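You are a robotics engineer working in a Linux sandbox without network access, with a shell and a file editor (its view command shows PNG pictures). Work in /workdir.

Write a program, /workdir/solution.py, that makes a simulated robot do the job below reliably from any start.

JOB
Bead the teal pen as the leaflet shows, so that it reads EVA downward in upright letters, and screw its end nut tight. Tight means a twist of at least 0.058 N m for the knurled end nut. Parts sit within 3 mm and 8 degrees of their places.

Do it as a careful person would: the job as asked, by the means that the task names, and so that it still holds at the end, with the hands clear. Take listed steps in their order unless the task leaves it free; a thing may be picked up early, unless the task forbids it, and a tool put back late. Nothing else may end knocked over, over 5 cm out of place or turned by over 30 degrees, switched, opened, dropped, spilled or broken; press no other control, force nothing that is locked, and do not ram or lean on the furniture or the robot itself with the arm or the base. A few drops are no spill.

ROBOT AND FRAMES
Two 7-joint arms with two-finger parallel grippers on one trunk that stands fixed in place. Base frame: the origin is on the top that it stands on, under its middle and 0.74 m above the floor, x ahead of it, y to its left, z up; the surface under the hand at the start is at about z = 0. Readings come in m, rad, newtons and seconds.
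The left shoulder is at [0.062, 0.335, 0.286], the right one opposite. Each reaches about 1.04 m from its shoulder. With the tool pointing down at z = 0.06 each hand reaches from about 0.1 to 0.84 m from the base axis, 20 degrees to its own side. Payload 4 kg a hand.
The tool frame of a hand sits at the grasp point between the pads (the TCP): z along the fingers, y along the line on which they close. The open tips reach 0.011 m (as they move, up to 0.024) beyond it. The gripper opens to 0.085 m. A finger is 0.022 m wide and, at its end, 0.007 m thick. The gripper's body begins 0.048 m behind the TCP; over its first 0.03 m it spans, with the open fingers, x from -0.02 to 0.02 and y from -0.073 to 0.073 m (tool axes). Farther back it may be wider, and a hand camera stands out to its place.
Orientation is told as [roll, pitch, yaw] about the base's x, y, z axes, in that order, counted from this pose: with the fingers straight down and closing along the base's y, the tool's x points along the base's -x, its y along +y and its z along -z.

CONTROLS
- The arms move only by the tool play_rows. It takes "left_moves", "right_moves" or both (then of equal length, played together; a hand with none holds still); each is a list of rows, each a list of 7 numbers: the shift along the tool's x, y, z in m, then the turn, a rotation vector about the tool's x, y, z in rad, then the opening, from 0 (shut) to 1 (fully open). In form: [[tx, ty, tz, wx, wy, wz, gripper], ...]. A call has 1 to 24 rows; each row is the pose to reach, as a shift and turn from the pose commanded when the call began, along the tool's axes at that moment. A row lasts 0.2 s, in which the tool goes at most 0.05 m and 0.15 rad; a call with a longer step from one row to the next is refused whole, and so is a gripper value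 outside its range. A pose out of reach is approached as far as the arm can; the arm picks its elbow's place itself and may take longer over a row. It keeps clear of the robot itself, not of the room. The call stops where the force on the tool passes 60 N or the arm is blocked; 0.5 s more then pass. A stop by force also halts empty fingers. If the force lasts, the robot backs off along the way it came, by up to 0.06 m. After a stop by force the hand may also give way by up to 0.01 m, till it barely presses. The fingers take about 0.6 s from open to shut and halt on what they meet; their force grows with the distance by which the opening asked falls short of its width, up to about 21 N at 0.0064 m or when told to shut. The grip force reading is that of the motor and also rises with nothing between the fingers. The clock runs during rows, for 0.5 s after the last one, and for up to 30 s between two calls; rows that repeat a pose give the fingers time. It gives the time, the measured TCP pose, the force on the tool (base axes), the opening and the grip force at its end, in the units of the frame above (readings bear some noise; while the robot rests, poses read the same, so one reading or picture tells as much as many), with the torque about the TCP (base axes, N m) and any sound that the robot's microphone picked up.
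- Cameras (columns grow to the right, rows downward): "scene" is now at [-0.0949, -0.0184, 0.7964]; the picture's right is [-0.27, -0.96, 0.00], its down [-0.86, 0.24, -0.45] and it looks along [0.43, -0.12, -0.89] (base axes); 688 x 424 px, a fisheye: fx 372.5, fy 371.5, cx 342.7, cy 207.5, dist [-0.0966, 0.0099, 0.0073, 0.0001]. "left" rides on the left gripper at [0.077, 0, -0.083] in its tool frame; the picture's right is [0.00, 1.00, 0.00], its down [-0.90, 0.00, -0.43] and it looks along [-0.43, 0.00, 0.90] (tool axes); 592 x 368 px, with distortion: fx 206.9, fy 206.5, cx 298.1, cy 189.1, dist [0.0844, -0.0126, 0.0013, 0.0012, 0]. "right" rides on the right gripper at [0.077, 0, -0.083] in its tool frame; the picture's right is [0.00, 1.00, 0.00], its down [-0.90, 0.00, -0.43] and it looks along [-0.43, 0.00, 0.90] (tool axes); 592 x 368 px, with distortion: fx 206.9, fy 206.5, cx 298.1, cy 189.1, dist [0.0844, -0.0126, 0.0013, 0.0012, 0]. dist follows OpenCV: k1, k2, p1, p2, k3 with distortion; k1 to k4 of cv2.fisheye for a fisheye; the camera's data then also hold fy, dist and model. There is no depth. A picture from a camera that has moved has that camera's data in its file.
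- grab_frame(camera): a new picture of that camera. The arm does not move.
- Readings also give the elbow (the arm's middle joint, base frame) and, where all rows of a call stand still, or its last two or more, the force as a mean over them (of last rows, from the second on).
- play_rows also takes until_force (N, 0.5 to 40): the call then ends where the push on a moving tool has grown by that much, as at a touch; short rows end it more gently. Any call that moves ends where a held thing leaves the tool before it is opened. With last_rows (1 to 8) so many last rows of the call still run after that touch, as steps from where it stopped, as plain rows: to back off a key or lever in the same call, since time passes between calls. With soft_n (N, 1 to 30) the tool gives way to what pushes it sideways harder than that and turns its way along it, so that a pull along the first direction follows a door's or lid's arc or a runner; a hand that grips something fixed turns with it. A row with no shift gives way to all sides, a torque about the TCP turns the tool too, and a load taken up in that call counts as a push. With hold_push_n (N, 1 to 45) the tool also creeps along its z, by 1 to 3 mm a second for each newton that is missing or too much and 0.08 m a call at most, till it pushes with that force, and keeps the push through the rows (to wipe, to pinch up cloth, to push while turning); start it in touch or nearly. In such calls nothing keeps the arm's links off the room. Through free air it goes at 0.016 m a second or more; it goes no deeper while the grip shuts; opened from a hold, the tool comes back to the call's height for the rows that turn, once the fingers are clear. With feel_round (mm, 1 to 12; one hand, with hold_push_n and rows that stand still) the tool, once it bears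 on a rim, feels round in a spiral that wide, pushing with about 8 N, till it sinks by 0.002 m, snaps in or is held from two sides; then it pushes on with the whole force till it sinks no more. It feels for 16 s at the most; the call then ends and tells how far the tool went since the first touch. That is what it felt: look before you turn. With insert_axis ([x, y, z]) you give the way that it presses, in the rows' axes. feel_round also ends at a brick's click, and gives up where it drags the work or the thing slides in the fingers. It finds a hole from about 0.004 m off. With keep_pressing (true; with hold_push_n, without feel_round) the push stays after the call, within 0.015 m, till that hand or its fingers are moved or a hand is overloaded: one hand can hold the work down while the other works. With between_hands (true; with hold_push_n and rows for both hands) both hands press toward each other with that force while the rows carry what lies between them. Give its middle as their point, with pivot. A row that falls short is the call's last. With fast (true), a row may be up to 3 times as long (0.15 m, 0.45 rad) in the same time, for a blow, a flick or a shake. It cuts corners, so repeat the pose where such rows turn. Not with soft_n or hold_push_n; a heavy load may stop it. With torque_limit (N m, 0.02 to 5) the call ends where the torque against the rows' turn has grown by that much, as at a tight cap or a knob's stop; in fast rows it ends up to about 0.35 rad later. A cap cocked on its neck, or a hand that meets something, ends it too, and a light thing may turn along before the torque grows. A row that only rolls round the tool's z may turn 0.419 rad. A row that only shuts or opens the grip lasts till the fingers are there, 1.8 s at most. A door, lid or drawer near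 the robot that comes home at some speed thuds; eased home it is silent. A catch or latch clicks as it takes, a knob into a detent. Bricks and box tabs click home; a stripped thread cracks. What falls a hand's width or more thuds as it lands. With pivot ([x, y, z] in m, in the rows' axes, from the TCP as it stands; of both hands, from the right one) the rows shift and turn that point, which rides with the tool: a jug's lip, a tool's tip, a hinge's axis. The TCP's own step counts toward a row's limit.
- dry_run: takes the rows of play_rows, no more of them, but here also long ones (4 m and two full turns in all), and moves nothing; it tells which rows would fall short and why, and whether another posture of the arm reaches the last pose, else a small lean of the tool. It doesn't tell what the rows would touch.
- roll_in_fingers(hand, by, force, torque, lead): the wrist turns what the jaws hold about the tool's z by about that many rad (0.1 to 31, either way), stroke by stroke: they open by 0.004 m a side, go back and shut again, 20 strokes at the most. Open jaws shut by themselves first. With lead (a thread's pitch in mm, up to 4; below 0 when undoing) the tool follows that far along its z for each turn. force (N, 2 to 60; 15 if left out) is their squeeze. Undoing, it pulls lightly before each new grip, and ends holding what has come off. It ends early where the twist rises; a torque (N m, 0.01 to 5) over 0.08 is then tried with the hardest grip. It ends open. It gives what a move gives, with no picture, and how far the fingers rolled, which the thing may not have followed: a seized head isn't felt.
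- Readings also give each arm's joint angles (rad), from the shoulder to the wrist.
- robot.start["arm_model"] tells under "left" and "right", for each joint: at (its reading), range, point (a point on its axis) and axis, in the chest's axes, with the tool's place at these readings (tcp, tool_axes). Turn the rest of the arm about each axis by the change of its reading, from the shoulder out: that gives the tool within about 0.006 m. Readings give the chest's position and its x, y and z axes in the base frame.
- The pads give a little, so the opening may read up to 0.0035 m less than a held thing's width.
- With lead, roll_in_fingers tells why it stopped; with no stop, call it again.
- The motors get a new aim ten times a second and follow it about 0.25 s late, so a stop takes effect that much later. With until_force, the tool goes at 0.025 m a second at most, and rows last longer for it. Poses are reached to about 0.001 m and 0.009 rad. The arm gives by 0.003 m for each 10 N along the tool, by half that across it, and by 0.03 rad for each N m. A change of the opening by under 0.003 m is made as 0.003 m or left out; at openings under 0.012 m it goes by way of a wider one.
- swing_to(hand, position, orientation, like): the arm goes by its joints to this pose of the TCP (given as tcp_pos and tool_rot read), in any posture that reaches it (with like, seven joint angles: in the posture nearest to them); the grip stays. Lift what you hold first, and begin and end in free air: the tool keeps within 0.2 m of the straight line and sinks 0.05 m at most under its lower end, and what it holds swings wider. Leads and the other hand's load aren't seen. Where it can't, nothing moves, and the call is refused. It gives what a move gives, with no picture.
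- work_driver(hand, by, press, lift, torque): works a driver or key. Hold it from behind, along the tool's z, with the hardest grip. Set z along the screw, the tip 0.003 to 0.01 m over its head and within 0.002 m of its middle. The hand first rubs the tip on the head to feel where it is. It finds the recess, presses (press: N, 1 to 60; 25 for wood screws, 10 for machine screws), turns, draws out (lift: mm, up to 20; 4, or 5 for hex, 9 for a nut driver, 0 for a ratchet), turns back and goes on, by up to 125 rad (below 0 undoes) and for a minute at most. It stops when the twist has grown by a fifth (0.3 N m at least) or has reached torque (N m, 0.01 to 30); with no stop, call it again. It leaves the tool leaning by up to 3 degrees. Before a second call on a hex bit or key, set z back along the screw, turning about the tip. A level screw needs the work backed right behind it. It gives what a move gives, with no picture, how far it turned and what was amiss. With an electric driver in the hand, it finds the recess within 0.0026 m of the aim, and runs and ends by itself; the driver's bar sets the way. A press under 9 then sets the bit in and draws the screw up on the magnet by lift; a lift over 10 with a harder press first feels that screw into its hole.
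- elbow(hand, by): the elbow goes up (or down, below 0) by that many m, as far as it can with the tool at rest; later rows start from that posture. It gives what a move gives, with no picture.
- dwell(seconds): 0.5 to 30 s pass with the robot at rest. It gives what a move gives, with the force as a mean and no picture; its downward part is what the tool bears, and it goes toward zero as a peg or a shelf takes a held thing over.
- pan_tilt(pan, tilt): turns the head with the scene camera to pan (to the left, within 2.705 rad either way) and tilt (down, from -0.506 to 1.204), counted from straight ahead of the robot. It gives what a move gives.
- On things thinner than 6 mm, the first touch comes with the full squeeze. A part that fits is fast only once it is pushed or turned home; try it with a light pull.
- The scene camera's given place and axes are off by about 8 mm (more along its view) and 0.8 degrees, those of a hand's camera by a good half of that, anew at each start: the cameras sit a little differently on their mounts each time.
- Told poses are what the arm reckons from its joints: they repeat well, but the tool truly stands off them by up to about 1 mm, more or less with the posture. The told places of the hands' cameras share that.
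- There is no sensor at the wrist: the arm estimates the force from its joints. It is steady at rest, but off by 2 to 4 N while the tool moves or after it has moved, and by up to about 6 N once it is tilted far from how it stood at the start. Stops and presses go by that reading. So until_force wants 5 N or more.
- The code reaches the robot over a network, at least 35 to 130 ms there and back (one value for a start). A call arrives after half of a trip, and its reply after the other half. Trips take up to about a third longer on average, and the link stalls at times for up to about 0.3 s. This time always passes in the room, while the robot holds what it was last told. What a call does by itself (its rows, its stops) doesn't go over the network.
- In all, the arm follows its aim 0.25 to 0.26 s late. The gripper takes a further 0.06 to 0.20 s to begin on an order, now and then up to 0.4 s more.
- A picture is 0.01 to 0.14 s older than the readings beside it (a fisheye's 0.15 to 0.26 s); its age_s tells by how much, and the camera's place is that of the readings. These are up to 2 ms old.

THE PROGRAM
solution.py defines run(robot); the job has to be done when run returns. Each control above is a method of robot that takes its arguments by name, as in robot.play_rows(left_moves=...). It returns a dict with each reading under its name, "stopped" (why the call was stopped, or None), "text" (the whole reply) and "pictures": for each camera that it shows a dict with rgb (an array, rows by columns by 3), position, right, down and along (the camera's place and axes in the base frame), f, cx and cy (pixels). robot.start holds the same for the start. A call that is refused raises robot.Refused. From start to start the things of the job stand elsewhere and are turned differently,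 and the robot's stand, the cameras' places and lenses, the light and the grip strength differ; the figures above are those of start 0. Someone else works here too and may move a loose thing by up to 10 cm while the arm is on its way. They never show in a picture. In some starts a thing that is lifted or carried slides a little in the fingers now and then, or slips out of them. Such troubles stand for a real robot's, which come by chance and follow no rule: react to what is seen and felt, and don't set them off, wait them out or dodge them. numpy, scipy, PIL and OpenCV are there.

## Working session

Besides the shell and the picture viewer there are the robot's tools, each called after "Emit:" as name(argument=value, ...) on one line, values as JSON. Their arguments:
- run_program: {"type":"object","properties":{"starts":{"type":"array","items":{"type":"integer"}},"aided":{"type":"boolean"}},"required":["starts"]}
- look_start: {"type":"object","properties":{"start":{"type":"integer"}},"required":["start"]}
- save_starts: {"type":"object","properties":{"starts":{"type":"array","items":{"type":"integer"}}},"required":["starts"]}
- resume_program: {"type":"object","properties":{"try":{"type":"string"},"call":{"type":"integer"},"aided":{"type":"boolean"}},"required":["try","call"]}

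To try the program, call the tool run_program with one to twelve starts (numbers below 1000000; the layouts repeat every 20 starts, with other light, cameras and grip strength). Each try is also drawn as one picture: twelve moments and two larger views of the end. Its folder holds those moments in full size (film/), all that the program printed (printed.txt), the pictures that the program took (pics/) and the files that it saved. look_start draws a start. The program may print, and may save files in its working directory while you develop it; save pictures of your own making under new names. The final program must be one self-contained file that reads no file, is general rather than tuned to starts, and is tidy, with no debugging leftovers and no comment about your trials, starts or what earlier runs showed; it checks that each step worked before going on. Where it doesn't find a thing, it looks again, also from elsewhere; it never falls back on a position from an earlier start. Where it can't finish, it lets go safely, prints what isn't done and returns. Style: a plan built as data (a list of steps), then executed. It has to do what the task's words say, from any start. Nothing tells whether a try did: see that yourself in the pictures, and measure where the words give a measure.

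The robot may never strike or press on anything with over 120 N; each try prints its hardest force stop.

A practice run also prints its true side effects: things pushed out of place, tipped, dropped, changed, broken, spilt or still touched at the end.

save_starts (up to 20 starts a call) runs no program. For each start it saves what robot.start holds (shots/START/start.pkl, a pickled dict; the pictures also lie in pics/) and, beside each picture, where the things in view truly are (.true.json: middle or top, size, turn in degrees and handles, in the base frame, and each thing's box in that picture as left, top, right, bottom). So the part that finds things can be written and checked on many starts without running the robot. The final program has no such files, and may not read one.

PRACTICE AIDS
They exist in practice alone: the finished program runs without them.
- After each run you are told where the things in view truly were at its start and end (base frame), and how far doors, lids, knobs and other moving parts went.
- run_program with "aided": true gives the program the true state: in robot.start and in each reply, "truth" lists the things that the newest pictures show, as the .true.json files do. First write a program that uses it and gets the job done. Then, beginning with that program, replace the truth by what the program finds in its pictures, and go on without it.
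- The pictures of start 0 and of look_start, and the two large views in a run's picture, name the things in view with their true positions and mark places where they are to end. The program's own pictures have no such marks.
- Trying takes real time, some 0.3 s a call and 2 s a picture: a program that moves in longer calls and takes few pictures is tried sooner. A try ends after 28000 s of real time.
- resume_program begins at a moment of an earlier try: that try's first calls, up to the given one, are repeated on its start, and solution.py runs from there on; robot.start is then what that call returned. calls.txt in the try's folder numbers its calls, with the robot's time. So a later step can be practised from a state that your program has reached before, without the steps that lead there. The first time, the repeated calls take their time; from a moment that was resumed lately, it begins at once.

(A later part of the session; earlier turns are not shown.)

```bash
cd /workdir; cat src/a_head.py src/b_vision.py
```

```text
"""Bead the teal pen (A, V, E, focal bead) and screw its end nut tight.

The right hand looks, picks and threads; the left hand keeps the pen from
spinning while the nut is screwed on. Lengths are in metres, in the base frame.
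"""
from collections import namedtuple
from itertools import product

import cv2
import numpy as np
from scipy.ndimage import distance_transform_edt
from scipy.optimize import least_squares, linear_sum_assignment, minimize
from scipy.spatial import ConvexHull
from scipy.spatial.transform import Rotation

# The kit.
FELT_Z = 0.012
FELT_HALF = np.array([0.146, 0.336])
BLOCK_HALF = np.array([0.025, 0.030, 0.021])
COLLAR_TOP, COLLAR_RADIUS = 0.100, 0.0065
ROD_TOP, ROD_RADIUS = 0.172, 0.0015
HOLE_RADIUS = 0.002

UP = np.array([0.0, 0.0, 1.0])
QUARTER = np.pi / 2


# ------------------------------------------------------------------ geometry

def turn(vector):
    return Rotation.from_rotvec(vector).as_matrix()


def turn_vector(matrix):
    return Rotation.from_matrix(matrix).as_rotvec()


def about_z(angle):
    c, s = np.cos(angle), np.sin(angle)
    return np.array([[c, -s, 0], [s, c, 0], [0, 0, 1]])


def leaning(heading, lean):
    """Axes whose z leans by this angle toward this heading."""
    return about_z(heading) @ turn([0, lean, 0])


def yaw_of(axes):
    return float(np.arctan2(-axes[0, 1], axes[1, 1]))


def lean_of(axes):
    return float(np.arccos(np.clip(axes[2, 2], -1, 1)))


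def unit(vector):
    return np.asarray(vector, float) / np.linalg.norm(vector)


def wrap(angle, period=2 * np.pi):
    return (angle + period / 2) % period - period / 2


def at_height(point, z):
    return np.array([point[0], point[1], z])


def apart(a, b):
    """Distance of two points as seen from above."""
    return float(np.hypot(a[0] - b[0], a[1] - b[1]))


def ring(radius, z, count=24):
    a = np.arange(count) * 2 * np.pi / count
    return np.column_stack([radius * np.cos(a), radius * np.sin(a), np.full(count, z)])


def box_corners(low, high):
    return np.array(np.meshgrid(*zip(low, high))).reshape(3, -1).T


def lathe(profile_mm):
    return np.vstack([ring(radius, z) for radius, z in profile_mm]) / 1000


def rounded_cube(half, corner):
    ball = np.vstack([ring(np.cos(a), np.sin(a), 16) for a in np.radians([-90, -45, 0, 45, 90])])
    return np.vstack([c + corner * ball[(ball * c > -1e-9).all(1)]
                      for c in box_corners([corner - half] * 3, [half - corner] * 3)])


# Convex hull, half height, width between the pads, symmetry about the axis, weight of the hole in a fit.
Shape = namedtuple('Shape', 'name points half width period holed')
CUBE = Shape('cube', rounded_cube(0.008, 0.0016), 0.008, 0.016, QUARTER, 0.2)
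BEAD = Shape('bead', lathe([(np.sqrt(10.25 ** 2 - z * z), z) for z in np.linspace(-9, 9, 13)]), 0.009, 0.020, 0, 0.2)
NUT = Shape('nut', lathe([(6.8, -7.5), (6.8, 3.2), (6.2, 4.9), (4.7, 6.3), (2.5, 7.2), (0.1, 7.5)]), 0.0075, 0.0137, 0, 0)
BLOCK = Shape('block', box_corners(-BLOCK_HALF, BLOCK_HALF), BLOCK_HALF[2], 0.05, np.pi, 0)

# Redness, yellowness and brightness against the felt, as logarithms of ratios.
Part = namedtuple('Part', 'shape colour letter', defaults=[None])
PARTS = {
    'yellow A cube': Part(CUBE, np.array([0.11, 0.51, 0.50]), 'A'),
    'pink V cube': Part(CUBE, np.array([0.28, -0.08, 0.54]), 'V'),
    'white E cube': Part(CUBE, np.array([0.01, 0.03, 0.70]), 'E'),
    'green spare cube': Part(CUBE, np.array([-0.26, 0.19, 0.39])),
    'blue spare cube': Part(CUBE, np.array([-0.23, -0.18, 0.43])),
    'purple bead': Part(BEAD, np.array([0.35, -0.51, 0.03])),
    'end nut': Part(NUT, np.array([0.16, 0.47, 0.02])),
}

# The letters as strokes (x0, y0, x1, y1), in mm from the middle of a face.
LETTERS = {
    'A': [(-3.3, -4.2, 0, 4.0), (0, 4.0, 3.3, -4.2), (-2.2, -1.6, 2.2, -1.6)],
    'V': [(-3.1, 4.0, 0, -4.2), (0, -4.2, 3.1, 4.0)],
    'E': [(-1.9, -3.8, -1.9, 3.6), (-1.9, 3.6, 2.2, 3.6), (-1.9, 0, 2.0, 0), (-1.9, -3.8, 2.2, -3.8)],
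}


class Setback(Exception):
    """A step did not work out; it can be tried again."""


# -------------------------------------------------------------------- camera

CAMERA_PLACE = np.array([0.0766, 0, -0.0825])
CAMERA_AXES = Rotation.from_matrix([[0, -0.9026, -0.4305], [1, 0, 0], [0, -0.4305, 0.9026]]).as_matrix()


class View:
    """A picture from a hand camera, with the pose of that hand."""

    def __init__(self, picture, opening, mount):
        self.rgb = picture['rgb'].astype(np.float32)
        self.opening = opening
        self.lens = np.array([[picture['f'], 0, picture['cx']], [0, picture['fy'], picture['cy']], [0, 0, 1]])
        self.dist = np.array(picture['dist'], float)
        axes = np.column_stack([picture[key] for key in ('right', 'down', 'along')])
        self.told_axes = Rotation.from_matrix(axes).as_matrix()
        self.told_place = np.array(picture['position'], float)
        self.tool_axes = self.told_axes @ CAMERA_AXES.T
        self.tool_place = self.told_place - self.tool_axes @ CAMERA_PLACE
        self.set_mount(mount)

    def set_mount(self, mount):
        """The mount is the camera's shift and turn from its told pose."""
        self.place = self.told_place + self.told_axes @ mount[:3]
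        self.axes = self.told_axes @ turn(mount[3:])

    def project(self, points):
        c = (points - self.place) @ self.axes
        depth = np.maximum(c[..., 2], 1e-4)
        x, y = c[..., 0] / depth, c[..., 1] / depth
        k1, k2, p1, p2, k3 = self.dist
        r2 = np.minimum(x * x + y * y, 4.0)
        gain = 1 + r2 * (k1 + r2 * (k2 + r2 * k3))
        u = x * gain + 2 * p1 * x * y + p2 * (r2 + 2 * x * x)
        v = y * gain + p1 * (r2 + 2 * y * y) + 2 * p2 * x * y
        return np.stack([u, v], -1) * np.diag(self.lens)[:2] + self.lens[:2, 2]

    def ray(self, pixel):
        x, y = cv2.undistortPointsIter(np.reshape(pixel, (1, 1, 2)).astype(float), self.lens, self.dist,
                                       None, None, (3, 30, 1e-9)).ravel()
        return unit(self.axes @ [x, y, 1])

    def on_plane(self, pixel, point, normal=UP):
        ray = self.ray(pixel)
        return self.place + ray * ((point - self.place) @ normal) / (ray @ normal)

    def sample(self, points, image=None):
        """The picture's values at a grid of points; NaN outside of it."""
        uv = self.project(points).astype(np.float32)
        return cv2.remap(self.rgb if image is None else image, uv[..., 0], uv[..., 1], cv2.INTER_LINEAR,
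                         borderValue=(np.nan,) * 3)

    def covered(self, solids):
        """Mask of the pixels that show any of these convex solids."""
        mask = np.zeros(self.rgb.shape[:2], np.uint8)
        for points in solids:
            uv = np.clip(self.project(points[(points - self.place) @ self.axes[:, 2] > 0.005]), -2000, 2000)
            if len(uv) > 2:
                cv2.fillConvexPoly(mask, cv2.convexHull(np.round(uv * 8).astype(np.int32)), 1, shift=3)
        return mask > 0


def triangulate(lines):
    """The point nearest to these lines, each given by two points."""
    across = [np.eye(3) - np.outer(unit(b - a), unit(b - a)) for a, b in lines]
    return np.linalg.solve(sum(across), sum(m @ a for m, (a, _) in zip(across, lines)))


def calibrate(sightings):
    """The mount under which sightings (landmark, view, pixel, height) from several poses agree."""
    marks = np.array([s[0] for s in sightings])
    views = {id(s[1]): s[1] for s in sightings}.values()
    spread = np.array([0.004] * 3 + [0.008] * 3)

    def misfit(x):
        for view in views:
            view.set_mount(x * spread)
        places = np.array([view.on_plane(pixel, z * UP)[:2] for _, view, pixel, z in sightings])
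        for mark in set(marks):
            places[marks == mark] -= places[marks == mark].mean(0)
        return np.r_[places.ravel() / 0.0003, x / 2]

    best = least_squares(misfit, np.zeros(6), loss='soft_l1', diff_step=None)
    return best.x * spread, 0.0003 * np.median(np.abs(misfit(best.x)[:-6]))


# ----------------------------------------------------------- fitting outlines

def outline(uv, count):
    """Evenly spaced points on the convex hull of these pixels, and their outward normals."""
    hull = cv2.convexHull(uv.astype(np.float32))[:, 0].astype(float)
    hull = np.vstack([hull, hull[:1]])
    along = np.r_[0, np.cumsum(np.hypot(*np.diff(hull, axis=0).T))]
    steps = along[np.argmin(hull[:, 1] + 1e-3 * hull[:, 0])] + np.arange(count) * along[-1] / count

    def at(t):
        return np.column_stack([np.interp(t % along[-1], along, hull[:, i]) for i in (0, 1)])

    edge = at(steps + 0.5) - at(steps - 0.5)
    return at(steps), np.column_stack([edge[:, 1], -edge[:, 0]]) / np.hypot(*edge.T)[:, None]


class Edges:
    """Gradients of brightness and colour round a pixel, relative to the local brightness."""
    ZOOM = 3

    def __init__(self, view, pixel, reach, brightness=0.5):
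        reach = int(min(reach, 150))
        self.corner = np.round(pixel) - reach
        patch = cv2.getRectSubPix(view.rgb, (2 * reach + 1,) * 2, tuple(np.round(pixel)))
        patch = cv2.resize(patch, None, fx=self.ZOOM, fy=self.ZOOM, interpolation=cv2.INTER_CUBIC)
        patch = cv2.GaussianBlur(patch, (0, 0), 0.5 * self.ZOOM)
        tint = np.median(patch.reshape(-1, 3), 0) + 1
        patch *= tint.mean() / tint
        grey = patch.mean(2, keepdims=True)
        values = np.dstack([brightness * grey, patch - grey])
        level = (cv2.GaussianBlur(grey, (0, 0), 3 * self.ZOOM)[..., None] + 15) * 0.02 / self.ZOOM
        self.gradients = [np.gradient(values, axis=axis) / level for axis in (1, 0)]

    def across(self, uv, normals):
        q = ((uv - self.corner + 0.5) * self.ZOOM - 0.5).astype(np.float32).reshape(-1, len(normals), 2)
        du, dv = (cv2.remap(g, q[..., 0], q[..., 1], cv2.INTER_LINEAR) for g in self.gradients)
        return du * normals[:, :1] + dv * normals[:, 1:]

    def strength(self, uv, normals):
        return np.log1p(np.linalg.norm(self.across(uv, normals), axis=-1)).mean(1)


def outline_score(view, edges, shape, centre, axes, shifts=np.zeros((1, 2))):
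    """How well the picture's edges follow the shape in this pose, for each shift in pixels."""
    uv, normals = outline(view.project(centre + shape.points @ axes.T), 48)
    score = edges.strength(uv + shifts[:, None], normals)
    if shape.holed:
        uv, normals = outline(view.project(centre + ring(HOLE_RADIUS, shape.half, 12) @ axes.T), 12)
        score += shape.holed * np.log1p(np.maximum(edges.across(uv + shifts[:, None], normals)[..., 0], 0)).mean(1)
    return score


def polish(cost, size):
    """Minimum of the cost near zero; its arguments count in about pixels."""
    simplex = np.vstack([np.zeros(size), 0.5 * np.eye(size)]) - 0.12
    best = minimize(cost, np.zeros(size), method='Nelder-Mead',
                    options=dict(initial_simplex=simplex, xatol=0.03, fatol=1e-3, maxfev=40 * size))
    return best.x, best.fun


Fit = namedtuple('Fit', 'centre axes score')


def fit_shape(view, shape, centre, reach, poses, normal=UP, free_turn=True):
    """Slide the shape in the plane through `centre`, in each of the poses, onto the picture's edges."""
    pixel = view.project(centre)
    scale = np.linalg.norm(view.project(centre + 0.001 * view.axes[:, 0]) - pixel) / 0.001
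    size = np.abs(view.project(centre + shape.points) - pixel).max()
    edges = Edges(view, pixel, 1.4 * size + reach * scale + 4)
    steps = np.linspace(-reach * scale, reach * scale, int(min(reach * scale / 0.35 + 2, 41)))
    shifts = np.stack(np.meshgrid(steps, steps), -1).reshape(-1, 2)
    scores = np.array([outline_score(view, edges, shape, centre, axes, shifts) for axes in poses])
    i, j = np.unravel_index(scores.argmax(), scores.shape)
    centre = view.on_plane(pixel + shifts[j], centre, normal)
    plane = np.linalg.svd(normal[None])[2][1:] / scale

    def pose(x):
        return centre + x[:2] @ plane, turn(normal * x[2:].sum() * 0.001 / shape.half) @ poses[i]

    x, cost = polish(lambda x: -outline_score(view, edges, shape, *pose(x))[0], 3 if free_turn else 2)
    return Fit(*pose(x), -cost)


def fit_upright(view, shape, place, reach, z=None):
    """Fit a shape that stands on the felt, or with its middle at height z, near this place."""
    centre = at_height(place, FELT_Z + shape.half if z is None else z)
    poses = [about_z(a) for a in np.arange(0, shape.period + 1e-6, 0.001 / shape.half)]
    return fit_shape(view, shape, centre, reach, poses, free_turn=shape.period > 0)
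```

```bash
cd /workdir; cat src/c_hand.py src/d_find.py src/d_read.py
```

```text
# ----------------------------------------------------- the gripper as solids

TIP = 0.024
WRIST = 0.31
FULL_OPENING = 0.085


def hand_solids(opening):
    """Convex pieces of the gripper in its tool frame: pads and finger links, then body, plug and cameras."""
    gap = opening / 2
    tip = TIP - 0.013 * np.clip((opening - 0.03) / 0.055, 0, 1) ** 2

    def piece(*levels):
        return np.vstack([box_corners([-x, inner, z], [x, outer, z]) for z, x, inner, outer in levels])

    finger = [piece((tip, 0.011, gap, gap + 0.007), (tip - 0.006, 0.011, gap, gap + 0.013),
                    (tip - 0.038, 0.011, gap, gap + 0.013)),
              piece((tip - 0.036, 0.016, gap, gap + 0.014), (tip - 0.043, 0.018, gap, gap + 0.032),
                    (-0.066, 0.02, 0.005, max(0.067, gap + 0.031)), (-0.09, 0.02, 0.005, 0.062))]
    body = [piece((-0.048, 0.02, -0.02, 0.02), (-0.078, 0.02, -0.03, 0.03)),
            np.vstack([ring(0.022, -0.065, 12), ring(0.04, -0.095, 12), ring(0.045, -0.36, 12)]),
            box_corners([-0.058, -0.018, -0.122], [-0.02, 0.018, -0.08]),
            box_corners([0.065, -0.016, -0.14], [0.102, 0.016, -0.078]),
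            box_corners([0.02, -0.048, -0.18], [0.078, 0.048, -0.138]),
            box_corners([0.02, -0.016, -0.14], [0.07, 0.016, -0.09])]
    return finger + [solid * [1, -1, 1] for solid in finger] + body


# ------------------------------------------------------------ finding things

class Board:
    """The felt board, with the block that holds the pen in its middle."""

    def __init__(self, centre, yaw):
        self.stack_top = COLLAR_TOP
        self.place(centre, yaw)

    def place(self, centre, yaw):
        self.centre, self.yaw, self.axes = at_height(centre, 0), yaw, about_z(yaw)

    def to_base(self, local):
        return self.centre + np.asarray(local, float) @ self.axes.T

    def to_local(self, points):
        return (points - self.centre) @ self.axes

    def solids(self, margin):
        """The block, the pen with what is on it, and the rod."""
        def column(radius, low, high):
            return self.to_base(np.vstack([ring(radius + margin, z, 12) for z in np.linspace(low, high + margin, 8)]))

        block = np.sign(BLOCK.points) * (BLOCK_HALF + margin) + (FELT_Z + BLOCK.half) * UP
        stack = COLLAR_RADIUS if self.stack_top <= COLLAR_TOP else 0.011
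        return [self.to_base(block), column(COLLAR_RADIUS, FELT_Z, COLLAR_TOP),
                column(stack, COLLAR_TOP, self.stack_top), column(ROD_RADIUS, COLLAR_TOP, ROD_TOP)]


def find_block(view):
    """Fit the block where a patch of its size is redder than its surroundings; None if there is none."""
    x, y = np.meshgrid(np.arange(0.1, 0.56, 0.002), np.arange(-0.45, 0.45, 0.002), indexing='ij')
    rgb = view.sample(np.dstack([x, y, np.full_like(x, FELT_Z + 2 * BLOCK.half)])) + 10
    red = np.log(rgb[..., 0] / rgb[..., 1])
    beside = cv2.blur(np.nan_to_num(red, nan=1), (15, 15))
    around = np.sort([np.roll(beside, step, axis) for axis in (0, 1) for step in (-30, 30)], 0)[2]
    contrast = cv2.blur(np.nan_to_num(red, nan=-1), (25, 21)) - around
    contrast[:30] = contrast[-30:] = 0
    best = np.unravel_index(contrast.argmax(), contrast.shape)
    fit = fit_upright(view, BLOCK, (x[best], y[best]), 0.025)
    return fit if contrast[best] > 0.12 and fit.score > 1.45 else None


def hidden_pixels(view, board):
    """Pixels that show the robot's own fingers, the block or the pen."""
    fingers = [view.tool_place + solid * [1.15, 1, 1] @ view.tool_axes.T
               for solid in hand_solids(view.opening)[:5]]
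    own = cv2.dilate(view.covered(fingers).astype(np.uint8), np.ones((7, 7), np.uint8)) > 0
    return own | view.covered(board.solids(0.002))


def colour_of(view, shape, fit, hidden):
    """Redness, yellowness and brightness of a fitted part against the felt round it, and their weight."""
    body = shape.points @ fit.axes.T
    inside = view.covered([fit.centre + 0.9 * body]) & ~hidden
    around = view.covered([fit.centre + 3 * body]) & ~view.covered([fit.centre + 1.5 * body]) & ~hidden
    if inside.sum() < 10 or around.sum() < 10:
        return np.zeros(3), 0.0
    felt = np.median(view.rgb[around], 0) + 8
    pixels = view.rgb[inside]
    ratio = np.log((pixels + 8) / felt)
    light = ratio.mean(1)
    weight = (np.clip((252 - pixels.max(1)) / 12, 0, 1) * (light > np.percentile(light, 20))) + 0.01
    tint = np.average(ratio[:, :2] - ratio[:, 1:], 0, weight)
    return np.r_[tint, np.percentile(light, 70)], float(weight.mean())


def blobs(view, board, hidden):
    """Places on the felt where something stands out by colour or brightness, strongest first."""
    x, y = np.meshgrid(*(np.arange(-half, half, 0.001) for half in FELT_HALF + 0.01), indexing='ij')
    grid = board.to_base(np.dstack([x, y, np.full_like(x, FELT_Z + CUBE.half)]))
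    behind = board.to_local(view.place + (grid - view.place) * (view.place[2] - FELT_Z - 0.002)
                            / (view.place[2] - grid[..., 2:]))
    rgb = view.sample(grid, np.where(hidden[..., None], np.nan, view.rgb).astype(np.float32))
    seen = np.isfinite(rgb).all(2) & (np.abs(behind[..., :2]) < FELT_HALF - 0.003).all(2)
    if seen.sum() < 1000:
        return []
    nearest = distance_transform_edt(~cv2.erode(seen.astype(np.uint8), np.ones((9, 9))).astype(bool),
                                     return_distances=False, return_indices=True)
    rgb = np.nan_to_num(rgb)
    felt = cv2.medianBlur(cv2.blur(rgb[tuple(nearest)], (3, 3)).astype(np.uint8), 51).astype(np.float32)
    ratio = np.log((cv2.GaussianBlur(rgb, (0, 0), 1) + 8) / (felt + 8))
    colour = np.hypot(ratio[..., 0] - ratio[..., 1], ratio[..., 1] - ratio[..., 2]) / 0.25
    bright = ratio.mean(2) / np.clip(0.8 * np.log(263 / (felt.mean(2) + 8)), 0.1, 0.45)
    seen = cv2.erode(seen.astype(np.uint8), np.ones((3, 3))) > 0
    strength = cv2.GaussianBlur(np.minimum(np.maximum(colour, bright), 1.3) * seen, (0, 0), 4)
    peaks = (strength >= cv2.dilate(strength, np.ones((17, 17)))) & (strength > 0.4)
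    return list(grid[peaks][np.argsort(-strength[peaks])][:12])


def colour_misfit(part, colour, weight):
    """Squared distance of a colour from the part's; glare (a low weight) may have paled it."""
    tint = part.colour[:2]
    share = np.clip(colour[:2] @ tint / (tint @ tint), 0.3 + 0.5 * weight, 1.2)
    return (min(np.sum((colour[:2] - share * tint) ** 2) / 0.05 ** 2, 25)
            + min((colour[2] - part.colour[2]) ** 2 / 0.17 ** 2, 6))


Sighting = namedtuple('Sighting', 'view place fits costs weight')


def sight(view, place, hidden):
    """Fit every kind of part at this place and rate how well each one matches."""
    fits = {shape.name: fit_upright(view, shape, place, 0.007) for shape in (CUBE, BEAD, NUT)}
    colours = {shape.name: colour_of(view, shape, fits[shape.name], hidden) for shape in (CUBE, BEAD, NUT)}
    kind = max(fits, key=lambda k: fits[k].score)
    if fits[kind].score < 1.4 or not colours[kind][1]:
        return None
    costs = {name: colour_misfit(part, *colours[part.shape.name])
             + min((fits[kind].score - fits[part.shape.name].score) / 0.05, 6) for name, part in PARTS.items()}
    return Sighting(view, fits[kind].centre, fits, costs, colours[kind][1])


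def identify(views, board, names, known):
    """Match the things that lie on the felt with these names.

    Gives the sightings of each name that was found, and the places of all that was seen.
    """
    groups = []
    for view in views:
        hidden = hidden_pixels(view, board)
        for seen in filter(None, (sight(view, place, hidden) for place in blobs(view, board, hidden))):
            group = next((g for g in groups if apart(g[0].place, seen.place) < 0.009), None)
            if group is None:
                groups.append([seen])
            elif group[-1].view is not view:
                group.append(seen)
    costs = np.full((len(names), len(groups) + len(names)), 12.0)
    for i, name in enumerate(names):
        for j, group in enumerate(groups):
            stayed = name in known and apart(known[name].centre, group[0].place) < 0.006
            costs[i, j] = (np.average([s.costs[name] for s in group], weights=[s.weight for s in group])
                           - 0.5 * (len(group) - 1) - 5 * stayed)
    found = {names[i]: groups[j] for i, j in zip(*linear_sum_assignment(costs)) if j < len(groups)}
    return found, [group[0].place for group in groups]


def find_rod(views, board, guess, length):
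    """The tip of the rod and the score of its fit, from the top `length` of it in several views."""
    guess, foot = at_height(guess, ROD_TOP), board.centre + (FELT_Z + BLOCK.half) * UP
    steps = np.arange(-0.0044, 0.0045, 0.0002)
    tips = guess + np.stack(np.meshgrid(steps, steps, [0.0]), -1).reshape(-1, 3)
    shares = np.linspace(0.001, length, 12) / (ROD_TOP - foot[2])
    axes = tips[:, None] + shares[:, None] * (foot - tips)[:, None]
    scores = np.zeros(len(tips))
    for view in views:
        edges = Edges(view, view.project(guess - length / 2 * UP), 45, brightness=1.0)
        side = unit(np.cross(guess - view.place, UP))
        along = unit(view.project(guess - 0.001 * UP) - view.project(guess))
        normals = np.tile([along[1], -along[0]], (len(shares), 1))
        for sign in (1, -1):
            scores += edges.strength(view.project(axes + sign * ROD_RADIUS * side), normals) / (2 * len(views))
    return tips[scores.argmax()], scores.max()


# ------------------------------------------------- telling which way is up

LEANS = 0.45


def ink(strokes, u, v, width):
    """How dark these strokes (in mm) make the points u, v of a face."""
    points = np.stack([u, v], -1) * 1000
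    gaps = []
    for start, end in np.reshape(strokes, (-1, 2, 2)):
        along = np.clip((points - start) @ (end - start) / (np.sum((end - start) ** 2) + 1e-9), 0, 1)
        gaps.append(np.linalg.norm(points - start - along[..., None] * (end - start), axis=-1))
    return np.exp(-(np.min(gaps, 0) / width) ** 2)


def likeness(darkness, pattern, u, v):
    """Correlation of a face with a pattern, apart from smooth shading."""
    seen = np.isfinite(darkness)
    if seen.mean() < 0.7:
        return 0.0
    shading = np.column_stack([term[seen] for term in (u ** 0, u, v)])
    a, b = (x[seen] - shading @ np.linalg.lstsq(shading, x[seen], rcond=None)[0] for x in (darkness, pattern))
    return a @ b / (np.linalg.norm(a) * np.linalg.norm(b) + 1e-9)


def read_cube(view, fit, letter, hidden):
    """The fit, turned so that its z is the letter's up, and how well the faces match that."""
    u, v = np.meshgrid(*[np.linspace(-0.005, 0.005, 21)] * 2)
    darkness = np.where(hidden, np.nan, -np.log(view.rgb.max(2) + 10)).astype(np.float32)
    heading = yaw_of(fit.axes)
    poses = [leaning(heading + k * QUARTER, lean) for k, lean in
             [(0, 0), (0, np.pi), (0, QUARTER), (1, QUARTER), (2, QUARTER), (3, QUARTER)]]
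    scores, weight = np.zeros(len(poses)), 0.0
    for normal in np.vstack([poses[0].T, -poses[0].T]):
        facing = normal @ unit(view.place - fit.centre)
        if facing < 0.3:
            continue
        weight += facing
        for i, axes in enumerate(poses):
            holed = abs(axes[:, 2] @ normal) > 0.5
            up = axes[:, 1 if holed else 2]
            face = fit.centre + CUBE.half * normal + u[..., None] * np.cross(up, normal) + v[..., None] * up
            seen = view.sample(face, darkness)
            strokes, width = ((0, 0, 0, 0), 2.0) if holed else (LETTERS[letter], 1.1)
            scores[i] += facing * max(likeness(seen, ink(strokes, u + du, v + dv, width), u, v)
                                      for du, dv in product((-0.0005, 0, 0.0005), repeat=2))
    log('letter', scores / weight)  #D
    return fit._replace(axes=poses[scores.argmax()]), scores.max() / weight


def read_bead(view, fit, hidden):
    """The fit, turned so that its z runs through the hole, and how much that hole stands out."""
    brightness = np.where(hidden, np.nan, np.log(view.rgb.max(2) + 10)).astype(np.float32)
    poses = np.array([leaning(heading, lean) for lean in np.radians(np.arange(0, 121, 4))
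                      for heading in np.linspace(0, 2 * np.pi, int(90 * np.sin(lean)) + 1, endpoint=False)])
    poses = poses[poses[:, :, 2] @ unit(view.place - fit.centre) > 0.3]
    probes = np.vstack([ring(0.0007, BEAD.half, 4), ring(0.0033, BEAD.half, 10)])
    values = view.sample(fit.centre + probes @ poses.transpose(0, 2, 1), brightness)
    contrast = np.nan_to_num(np.sort(values[:, 4:], 1)[:, 1:4].mean(1) - values[:, :4].mean(1))
    log('hole', contrast.max(), 'upright', contrast[poses[:, 2, 2] > 0.98].max(initial=0))  #D
    return fit._replace(axes=poses[contrast.argmax()]), contrast.max()


def fit_resting(view, part, before, hidden):
    """Fit a part that lies on the felt any way up, near an earlier fit; the z of the new fit is the part's up."""
    shape = part.shape
    fit = fit_upright(view, shape, before.centre, 0.006)
    if shape is CUBE:
        return read_cube(view, fit, part.letter, hidden)[0]
    if shape is NUT:
        poses = [leaning(heading, QUARTER) for heading in np.radians(np.arange(0, 360, 10))]
        lying = fit_shape(view, shape, at_height(before.centre, FELT_Z + shape.width / 2), 0.006, poses)
        log('nut', fit.score, lying.score)  #D
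        return lying if lying.score > fit.score + 0.05 else fit
    read, contrast = read_bead(view, fit, hidden)
    if lean_of(read.axes) < LEANS and contrast > 0.5:
        return fit
    centre = view.on_plane(view.project(fit.centre), (FELT_Z + shape.width / 2) * UP)
    read, contrast = read_bead(view, fit._replace(centre=centre), hidden)
    if contrast > 0.3 and lean_of(read.axes) > LEANS:
        return read
    toward_camera = view.place - centre
    return read._replace(axes=leaning(np.arctan2(toward_camera[1], toward_camera[0]) + np.pi / 3, QUARTER))


def turned_by(shape, before, after):
    """The small turn about the vertical between two fits of a part; None if they lie in different ways."""
    lean = lean_of(after.axes)
    if abs(lean - lean_of(before.axes)) > LEANS:
        return None
    change = yaw_of(after.axes) - yaw_of(before.axes)
    if np.sin(lean) < 0.1:
        return wrap(change, QUARTER) if shape is CUBE else 0.0
    return wrap(change) if abs(wrap(change)) < LEANS else None
```

```bash
cd /workdir; cat src/e_arm.py src/f_grasp.py
```

```text
# ---------------------------------------------------------------------- arms

FINGERS_DOWN = np.diag([-1.0, 1.0, -1.0])
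CARRY_Z, CLOSE = 0.225, 0.035
NEAREST, FARTHEST = 0.26, 0.71


def hand_axes(yaw, tilt=0.0):
    """Tool axes; a positive tilt, about the closing line, raises the camera."""
    return about_z(yaw) @ turn([0, tilt, 0]) @ FINGERS_DOWN


def between(start, end, step, turn_step):
    """Evenly spaced poses (x, y, z, yaw, tilt) after the first one, up to the second."""
    change = np.subtract(end, start)
    count = np.ceil(max(np.linalg.norm(change[:3]) / step, np.linalg.norm(change[3:]) / turn_step, 1))
    return np.linspace(start, end, int(count) + 1)[1:]


class Arm:
    """One arm. Rows count from the commanded pose, so that is tracked as `aim` and `aim_axes`."""

    def __init__(self, robot, side):
        self.robot, self.side = robot, side
        self.reply = robot.start
        self.opening = FULL_OPENING
        self.mount = np.zeros(6)
        self.shoulder = np.add(robot.start['chest position'], robot.start['arm_model'][side]['point'][1])
        self.yaw = 0.0
        self.follow(0.0, 1.0)

    def read(self, key):
        return np.array(self.reply[f'{self.side}_{key}'], float)

    @property
    def place(self):
        return self.read('tcp_pos')

    @property
    def axes(self):
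        return Rotation.from_euler('xyz', self.read('tool_rot')).as_matrix() @ FINGERS_DOWN

    @property
    def width(self):
        return float(self.read('grip_width'))

    def follow(self, turned, share):
        """Draw the tracked aim toward the readings by this share; `turned` tells yaw's whole turns."""
        if share == 1:
            self.aim, self.aim_axes = self.place, self.axes
        else:
            self.aim = self.aim + share * (self.place - self.aim)
            self.aim_axes = self.aim_axes @ turn(share * turn_vector(self.aim_axes.T @ self.axes))
        x, y, z = self.aim_axes.T
        self.yaw += turned + wrap(np.arctan2(-y[0], y[1]) - self.yaw - turned)
        self.tilt = np.arctan2(x[2], -z[2])

    def moves(self, rows):
        return {f'{self.side}_moves': [[*map(float, row), min(self.opening / FULL_OPENING, 1.0)] for row in rows]}

    def play(self, rows, turned=0.0, share=0.25, **guards):
        """Play rows of shift and turn at the present opening; gives why they were stopped, if so."""
        self.reply = self.robot.play_rows(**self.moves(rows), **guards)
        self.aim = self.aim + self.aim_axes @ rows[-1][:3]
        self.aim_axes = self.aim_axes @ turn(rows[-1][3:])
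        stopped = self.reply['stopped'] and self.reply['stopped'].split(';')[0].split(': ')[-1]
        yielded = stopped or guards.keys() & {'hold_push_n', 'soft_n'}
        self.follow(turned / 2, 1 if yielded or np.linalg.norm(self.aim - self.place) > 0.004 else share)
        return stopped

    def rows(self, poses):
        return [np.r_[(pose[:3] - self.aim) @ self.aim_axes, turn_vector(self.aim_axes.T @ hand_axes(*pose[3:]))]
                for pose in poses]

    def travel(self, place, yaw=None, tilt=None, step=0.04, **options):
        """Go straight to a pose; gives why the arm was stopped on the way, if so."""
        yaw, tilt = self.yaw if yaw is None else yaw, self.tilt if tilt is None else tilt
        for _ in range(4):
            poses = between([*self.aim, self.yaw, self.tilt], [*place, yaw, tilt], step, 0.135)
            part = np.array_split(poses, np.ceil(len(poses) / 22))[0]
            stopped = self.play(self.rows(part), part[-1][3] - self.yaw, **options)
            if stopped or len(part) == len(poses):
                break
        off = np.linalg.norm(turn_vector(self.axes.T @ hand_axes(yaw, tilt)))
        if not stopped and (np.linalg.norm(self.place - place) > 0.008 or off > 0.08):
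            raise Setback(f'the {self.side} arm fell short of a pose')
        return stopped

    def move(self, *pose, **options):
        """Travel through free air."""
        stopped = self.travel(*pose, **options)
        if stopped:
            raise Setback(f'the {self.side} arm was stopped: {stopped}')

    def touch(self, place, step=0.004):
        """Go slowly toward a place; True if something was met on the way."""
        return bool(self.travel(place, step=step, share=0, until_force=7))

    def swing(self, place, yaw, tilt, posture):
        """Go to a pose by the joints, in the posture nearest to the given one."""
        orientation = Rotation.from_matrix(hand_axes(yaw, tilt) @ FINGERS_DOWN).as_euler('xyz')
        self.reply = self.robot.swing_to(hand=self.side, position=list(map(float, place)),
                                         orientation=orientation.tolist(), like=posture)
        self.yaw = yaw
        self.follow(0.0, 1)
        if np.linalg.norm(self.place - place) > 0.01:
            raise Setback(f'the {self.side} arm did not get into its posture')

    def wrist(self, place, yaw, tilt):
        """From the shoulder to the wrist."""
        return place - WRIST * hand_axes(yaw, tilt)[:, 2] - self.shoulder

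    def above(self, place, yaw, tilt, z):
        """The point at height z over a place, drawn toward the shoulder if the arm is too short for it."""
        wrist = self.wrist(at_height(place, z), yaw, tilt)
        excess = max(np.hypot(*wrist[:2]) - np.sqrt(FARTHEST ** 2 - wrist[2] ** 2), 0)
        return at_height(place, z) - excess * unit(at_height(wrist, 0))

    def way_down(self, place, yaw, tilt):
        """The corners of the way over the pen and down to a place."""
        return [self.above(place, yaw, tilt, CARRY_Z), place + CLOSE * UP, place]

    def in_range(self, place, yaw, tilt):
        return all(NEAREST < np.linalg.norm(self.wrist(p, yaw, tilt)) < FARTHEST for p in (place, place + CLOSE * UP))

    def reaches(self, place, yaw, tilt):
        """Whether the robot finds the whole way down to this pose within its reach."""
        corners = [[*self.aim, self.yaw, self.tilt]] + [[*p, yaw, tilt] for p in self.way_down(place, yaw, tilt)]
        rows = self.rows(np.vstack([between(a, b, 0.1, 0.5) for a, b in zip(corners, corners[1:])]))
        text = self.robot.dry_run(**self.moves(rows))['text']
        if not text.startswith('every'): log('dry', yaw, tilt, text[:150])  #D
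        return text.startswith('every row is in reach')

    def rise(self, z=CARRY_Z, step=0.04):
        if self.aim[2] < z - 0.002:
            top = self.above(self.aim, self.yaw, self.tilt, z)
            if apart(top, self.aim) > 0.001:
                self.move(at_height(self.aim, min(self.aim[2] + CLOSE, z)), step=step)
            self.move(top, step=step)

    def grip(self, opening, **options):
        self.opening = opening
        return self.play([np.zeros(6)] * 4, share=0, **options)

    def look(self):
        picture = self.robot.grab_frame(camera=self.side)['pictures'][self.side]
        return View(picture, self.width, self.mount)


# ------------------------------------------------------------ choosing grasps

YAW_RANGE = (-4.85, 0.1)
TIP_CLEARANCE = 0.0025
LOW_TILT, STANDING_YAW = np.radians(-30), -QUARTER

# `shift` sets the pads off along the tool's x; a `square` grasp is fit for threading;
# `pitch` is the tilt that is added before the part is put down again.
Grasp = namedtuple('Grasp', 'yaw tilt shift opening square pitch')

# `offset` and `axis` are the part's middle and its up in the tool frame.
Held = namedtuple('Held', 'name offset axis grasp')


def grasp_place(centre, grasp):
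    """The TCP that puts the pads round this point with their tips just clear of the felt."""
    axes = hand_axes(grasp.yaw, grasp.tilt)
    middle = centre + grasp.shift * axes[:, 0]
    tip_z = FELT_Z + TIP_CLEARANCE + 0.009 * abs(np.sin(grasp.tilt))
    return middle + ((middle[2] - tip_z) / np.cos(grasp.tilt) - TIP) * axes[:, 2]


class Room:
    """What the hand has to keep clear of, as balls, and the leaflet that leans behind the board."""

    def __init__(self, board, others):
        self.board, self.others = board, others
        wall = np.vstack([np.linspace(a * BLOCK_HALF, b * BLOCK_HALF, 14) for a, b in
                          [((1, 1, 0), (1, -1, 0)), ((1, -1, 0), (-1, -1, 0)),
                           ((-1, -1, 0), (-1, 1, 0)), ((-1, 1, 0), (1, 1, 0))]])
        balls = [(*board.to_base(p + z * UP), 0) for p in wall for z in FELT_Z + BLOCK.half * np.array([0.4, 1.2, 2])]
        for z in np.arange(ROD_TOP, 0.05, -0.004):
            loaded = z < board.stack_top and board.stack_top > COLLAR_TOP
            radius = 0.011 if loaded else COLLAR_RADIUS if z < COLLAR_TOP else ROD_RADIUS
            balls.append((*at_height(board.centre, z), radius + 0.003))
        balls += [(*at_height(place, FELT_Z + CUBE.half), 0.011) for place in others]
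        self.balls = np.array(balls)
        self.hands = {}

    def clearance(self, place, grasp):
        if grasp.opening not in self.hands:
            solids = hand_solids(grasp.opening)
            self.hands[grasp.opening] = np.vstack(solids), [ConvexHull(s).equations for s in solids]
        corners, pieces = self.hands[grasp.opening]
        axes = hand_axes(grasp.yaw, grasp.tilt)
        balls = (self.balls[:, :3] - place) @ axes
        gaps = [((balls @ faces[:, :3].T + faces[:, 3]).max(1) - self.balls[:, 3]).min() for faces in pieces]
        corners = place + corners @ axes.T
        x, _, z = self.board.to_local(corners).T
        leaflet = 0.9 * (FELT_HALF[0] + 0.012 + 0.48 * z - x).min()
        trunk = np.hypot(*corners[:, :2].T).min() - 0.11
        return min(*gaps, leaflet, trunk)


def crowding(gap):
    return (600 * max(0.008 - gap, 0)) ** 2


def standing_grasps(shape, fit):
    """Grasps after which a pitch of the hand stands a fallen part up, or turns it half way."""
    heading, lean = yaw_of(fit.axes), lean_of(fit.axes)
    if lean > 3 * QUARTER / 2:
        ends = [(heading + k * QUARTER, QUARTER) for k in range(4)]
    elif shape is BEAD:
        ends = [(heading, lean), (heading + np.pi, np.pi - lean)]
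    else:
        ends = [(heading, lean)]
    return [Grasp(wrap(toward - np.pi - np.mean(YAW_RANGE)) + np.mean(YAW_RANGE), LOW_TILT, 0.0,
                  round(shape.width + 0.018, 3), False, min(pitch, QUARTER))
            for toward, pitch in ends if pitch < QUARTER + 0.25]


def rate_grasps(arm, room, shape, fit):
    """The ways to take a part, best first: square from above if there is room, else leaning or askew."""
    upright = lean_of(fit.axes) < LEANS
    cornered = shape is CUBE or shape is NUT and not upright
    rated = [] if upright else [(abs(grasp.yaw - STANDING_YAW) - 20, grasp) for grasp in standing_grasps(shape, fit)]
    first = yaw_of(fit.axes) % np.radians(15) if cornered else 0.0
    for yaw in np.arange(first - 2 * np.pi, YAW_RANGE[1], np.radians(15)):
        askew = abs(wrap(yaw - yaw_of(fit.axes), QUARTER)) if cornered else 0.0
        width = shape.width + 0.005 * np.sin(2 * askew)
        for tilt, shift, slack in product((0, 0.2, -0.2, 0.4, -0.4, 0.6), (0, 0.004, -0.004), (0.018, 0.009)):
            square = upright and askew < 0.01 and not tilt and not shift
            cost = (slack < 0.01) + 0.4 * abs(yaw + 0.5) + 5 * (not square) + 4 * abs(tilt) + 200 * abs(shift) + 6 * askew
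            rated.append((cost, Grasp(yaw, tilt, shift, round(width + slack, 3), square, 0.0)))
    usable = []
    for cost, grasp in rated:
        place = grasp_place(fit.centre, grasp)
        if YAW_RANGE[0] < grasp.yaw < YAW_RANGE[1] and arm.in_range(place, grasp.yaw, grasp.tilt):
            gap = room.clearance(place, grasp)
            if gap > 0.0015:
                usable.append((cost + crowding(gap), tuple(place), grasp))
    return sorted(usable)


def rate_releases(arm, room, held):
    """The ways to put a held part on a free spot, best first; a fallen one is laid ready to be stood up."""
    board, tilt = room.board, held.grasp.tilt + held.grasp.pitch
    spots = [board.to_base([x, y, FELT_Z + PARTS[held.name].shape.half])
             for x in np.arange(-0.06, 0.061, 0.03) for y in np.arange(-0.24, 0.241, 0.03)]
    usable = []
    for spot in spots:
        free = min([apart(spot, other) for other in room.others], default=1)
        if apart(spot, board.centre) < 0.11 or free < 0.04 or not 0.32 < apart(spot, arm.shoulder) < 0.56:
            continue
        for yaw in np.arange(YAW_RANGE[0] + 0.14, YAW_RANGE[1], np.radians(15)):
            grasp, axes = held.grasp._replace(yaw=yaw, tilt=tilt), hand_axes(yaw, tilt)
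            place = spot - axes @ held.offset
            place[2] = max(place[2], FELT_Z + 0.0015 + TIP * np.cos(tilt) + 0.011 * abs(np.sin(tilt)))
            if not arm.in_range(place, yaw, tilt):
                continue
            gap = room.clearance(place, grasp)
            axis = axes @ held.axis
            astray = abs(wrap(np.arctan2(axis[1], axis[0]) - STANDING_YAW - np.pi)) * np.hypot(*axis[:2])
            cost = (crowding(gap / 2) + 3 * apart(place, arm.aim) + 60 * max(0.07 - free, 0) + 3 * astray
                    + 0.1 * abs(yaw - arm.yaw) + 2 * bool(grasp.pitch) * abs(yaw - STANDING_YAW))
            if gap > 0.003:
                usable.append((cost, tuple(place), grasp))
    return sorted(usable)
```

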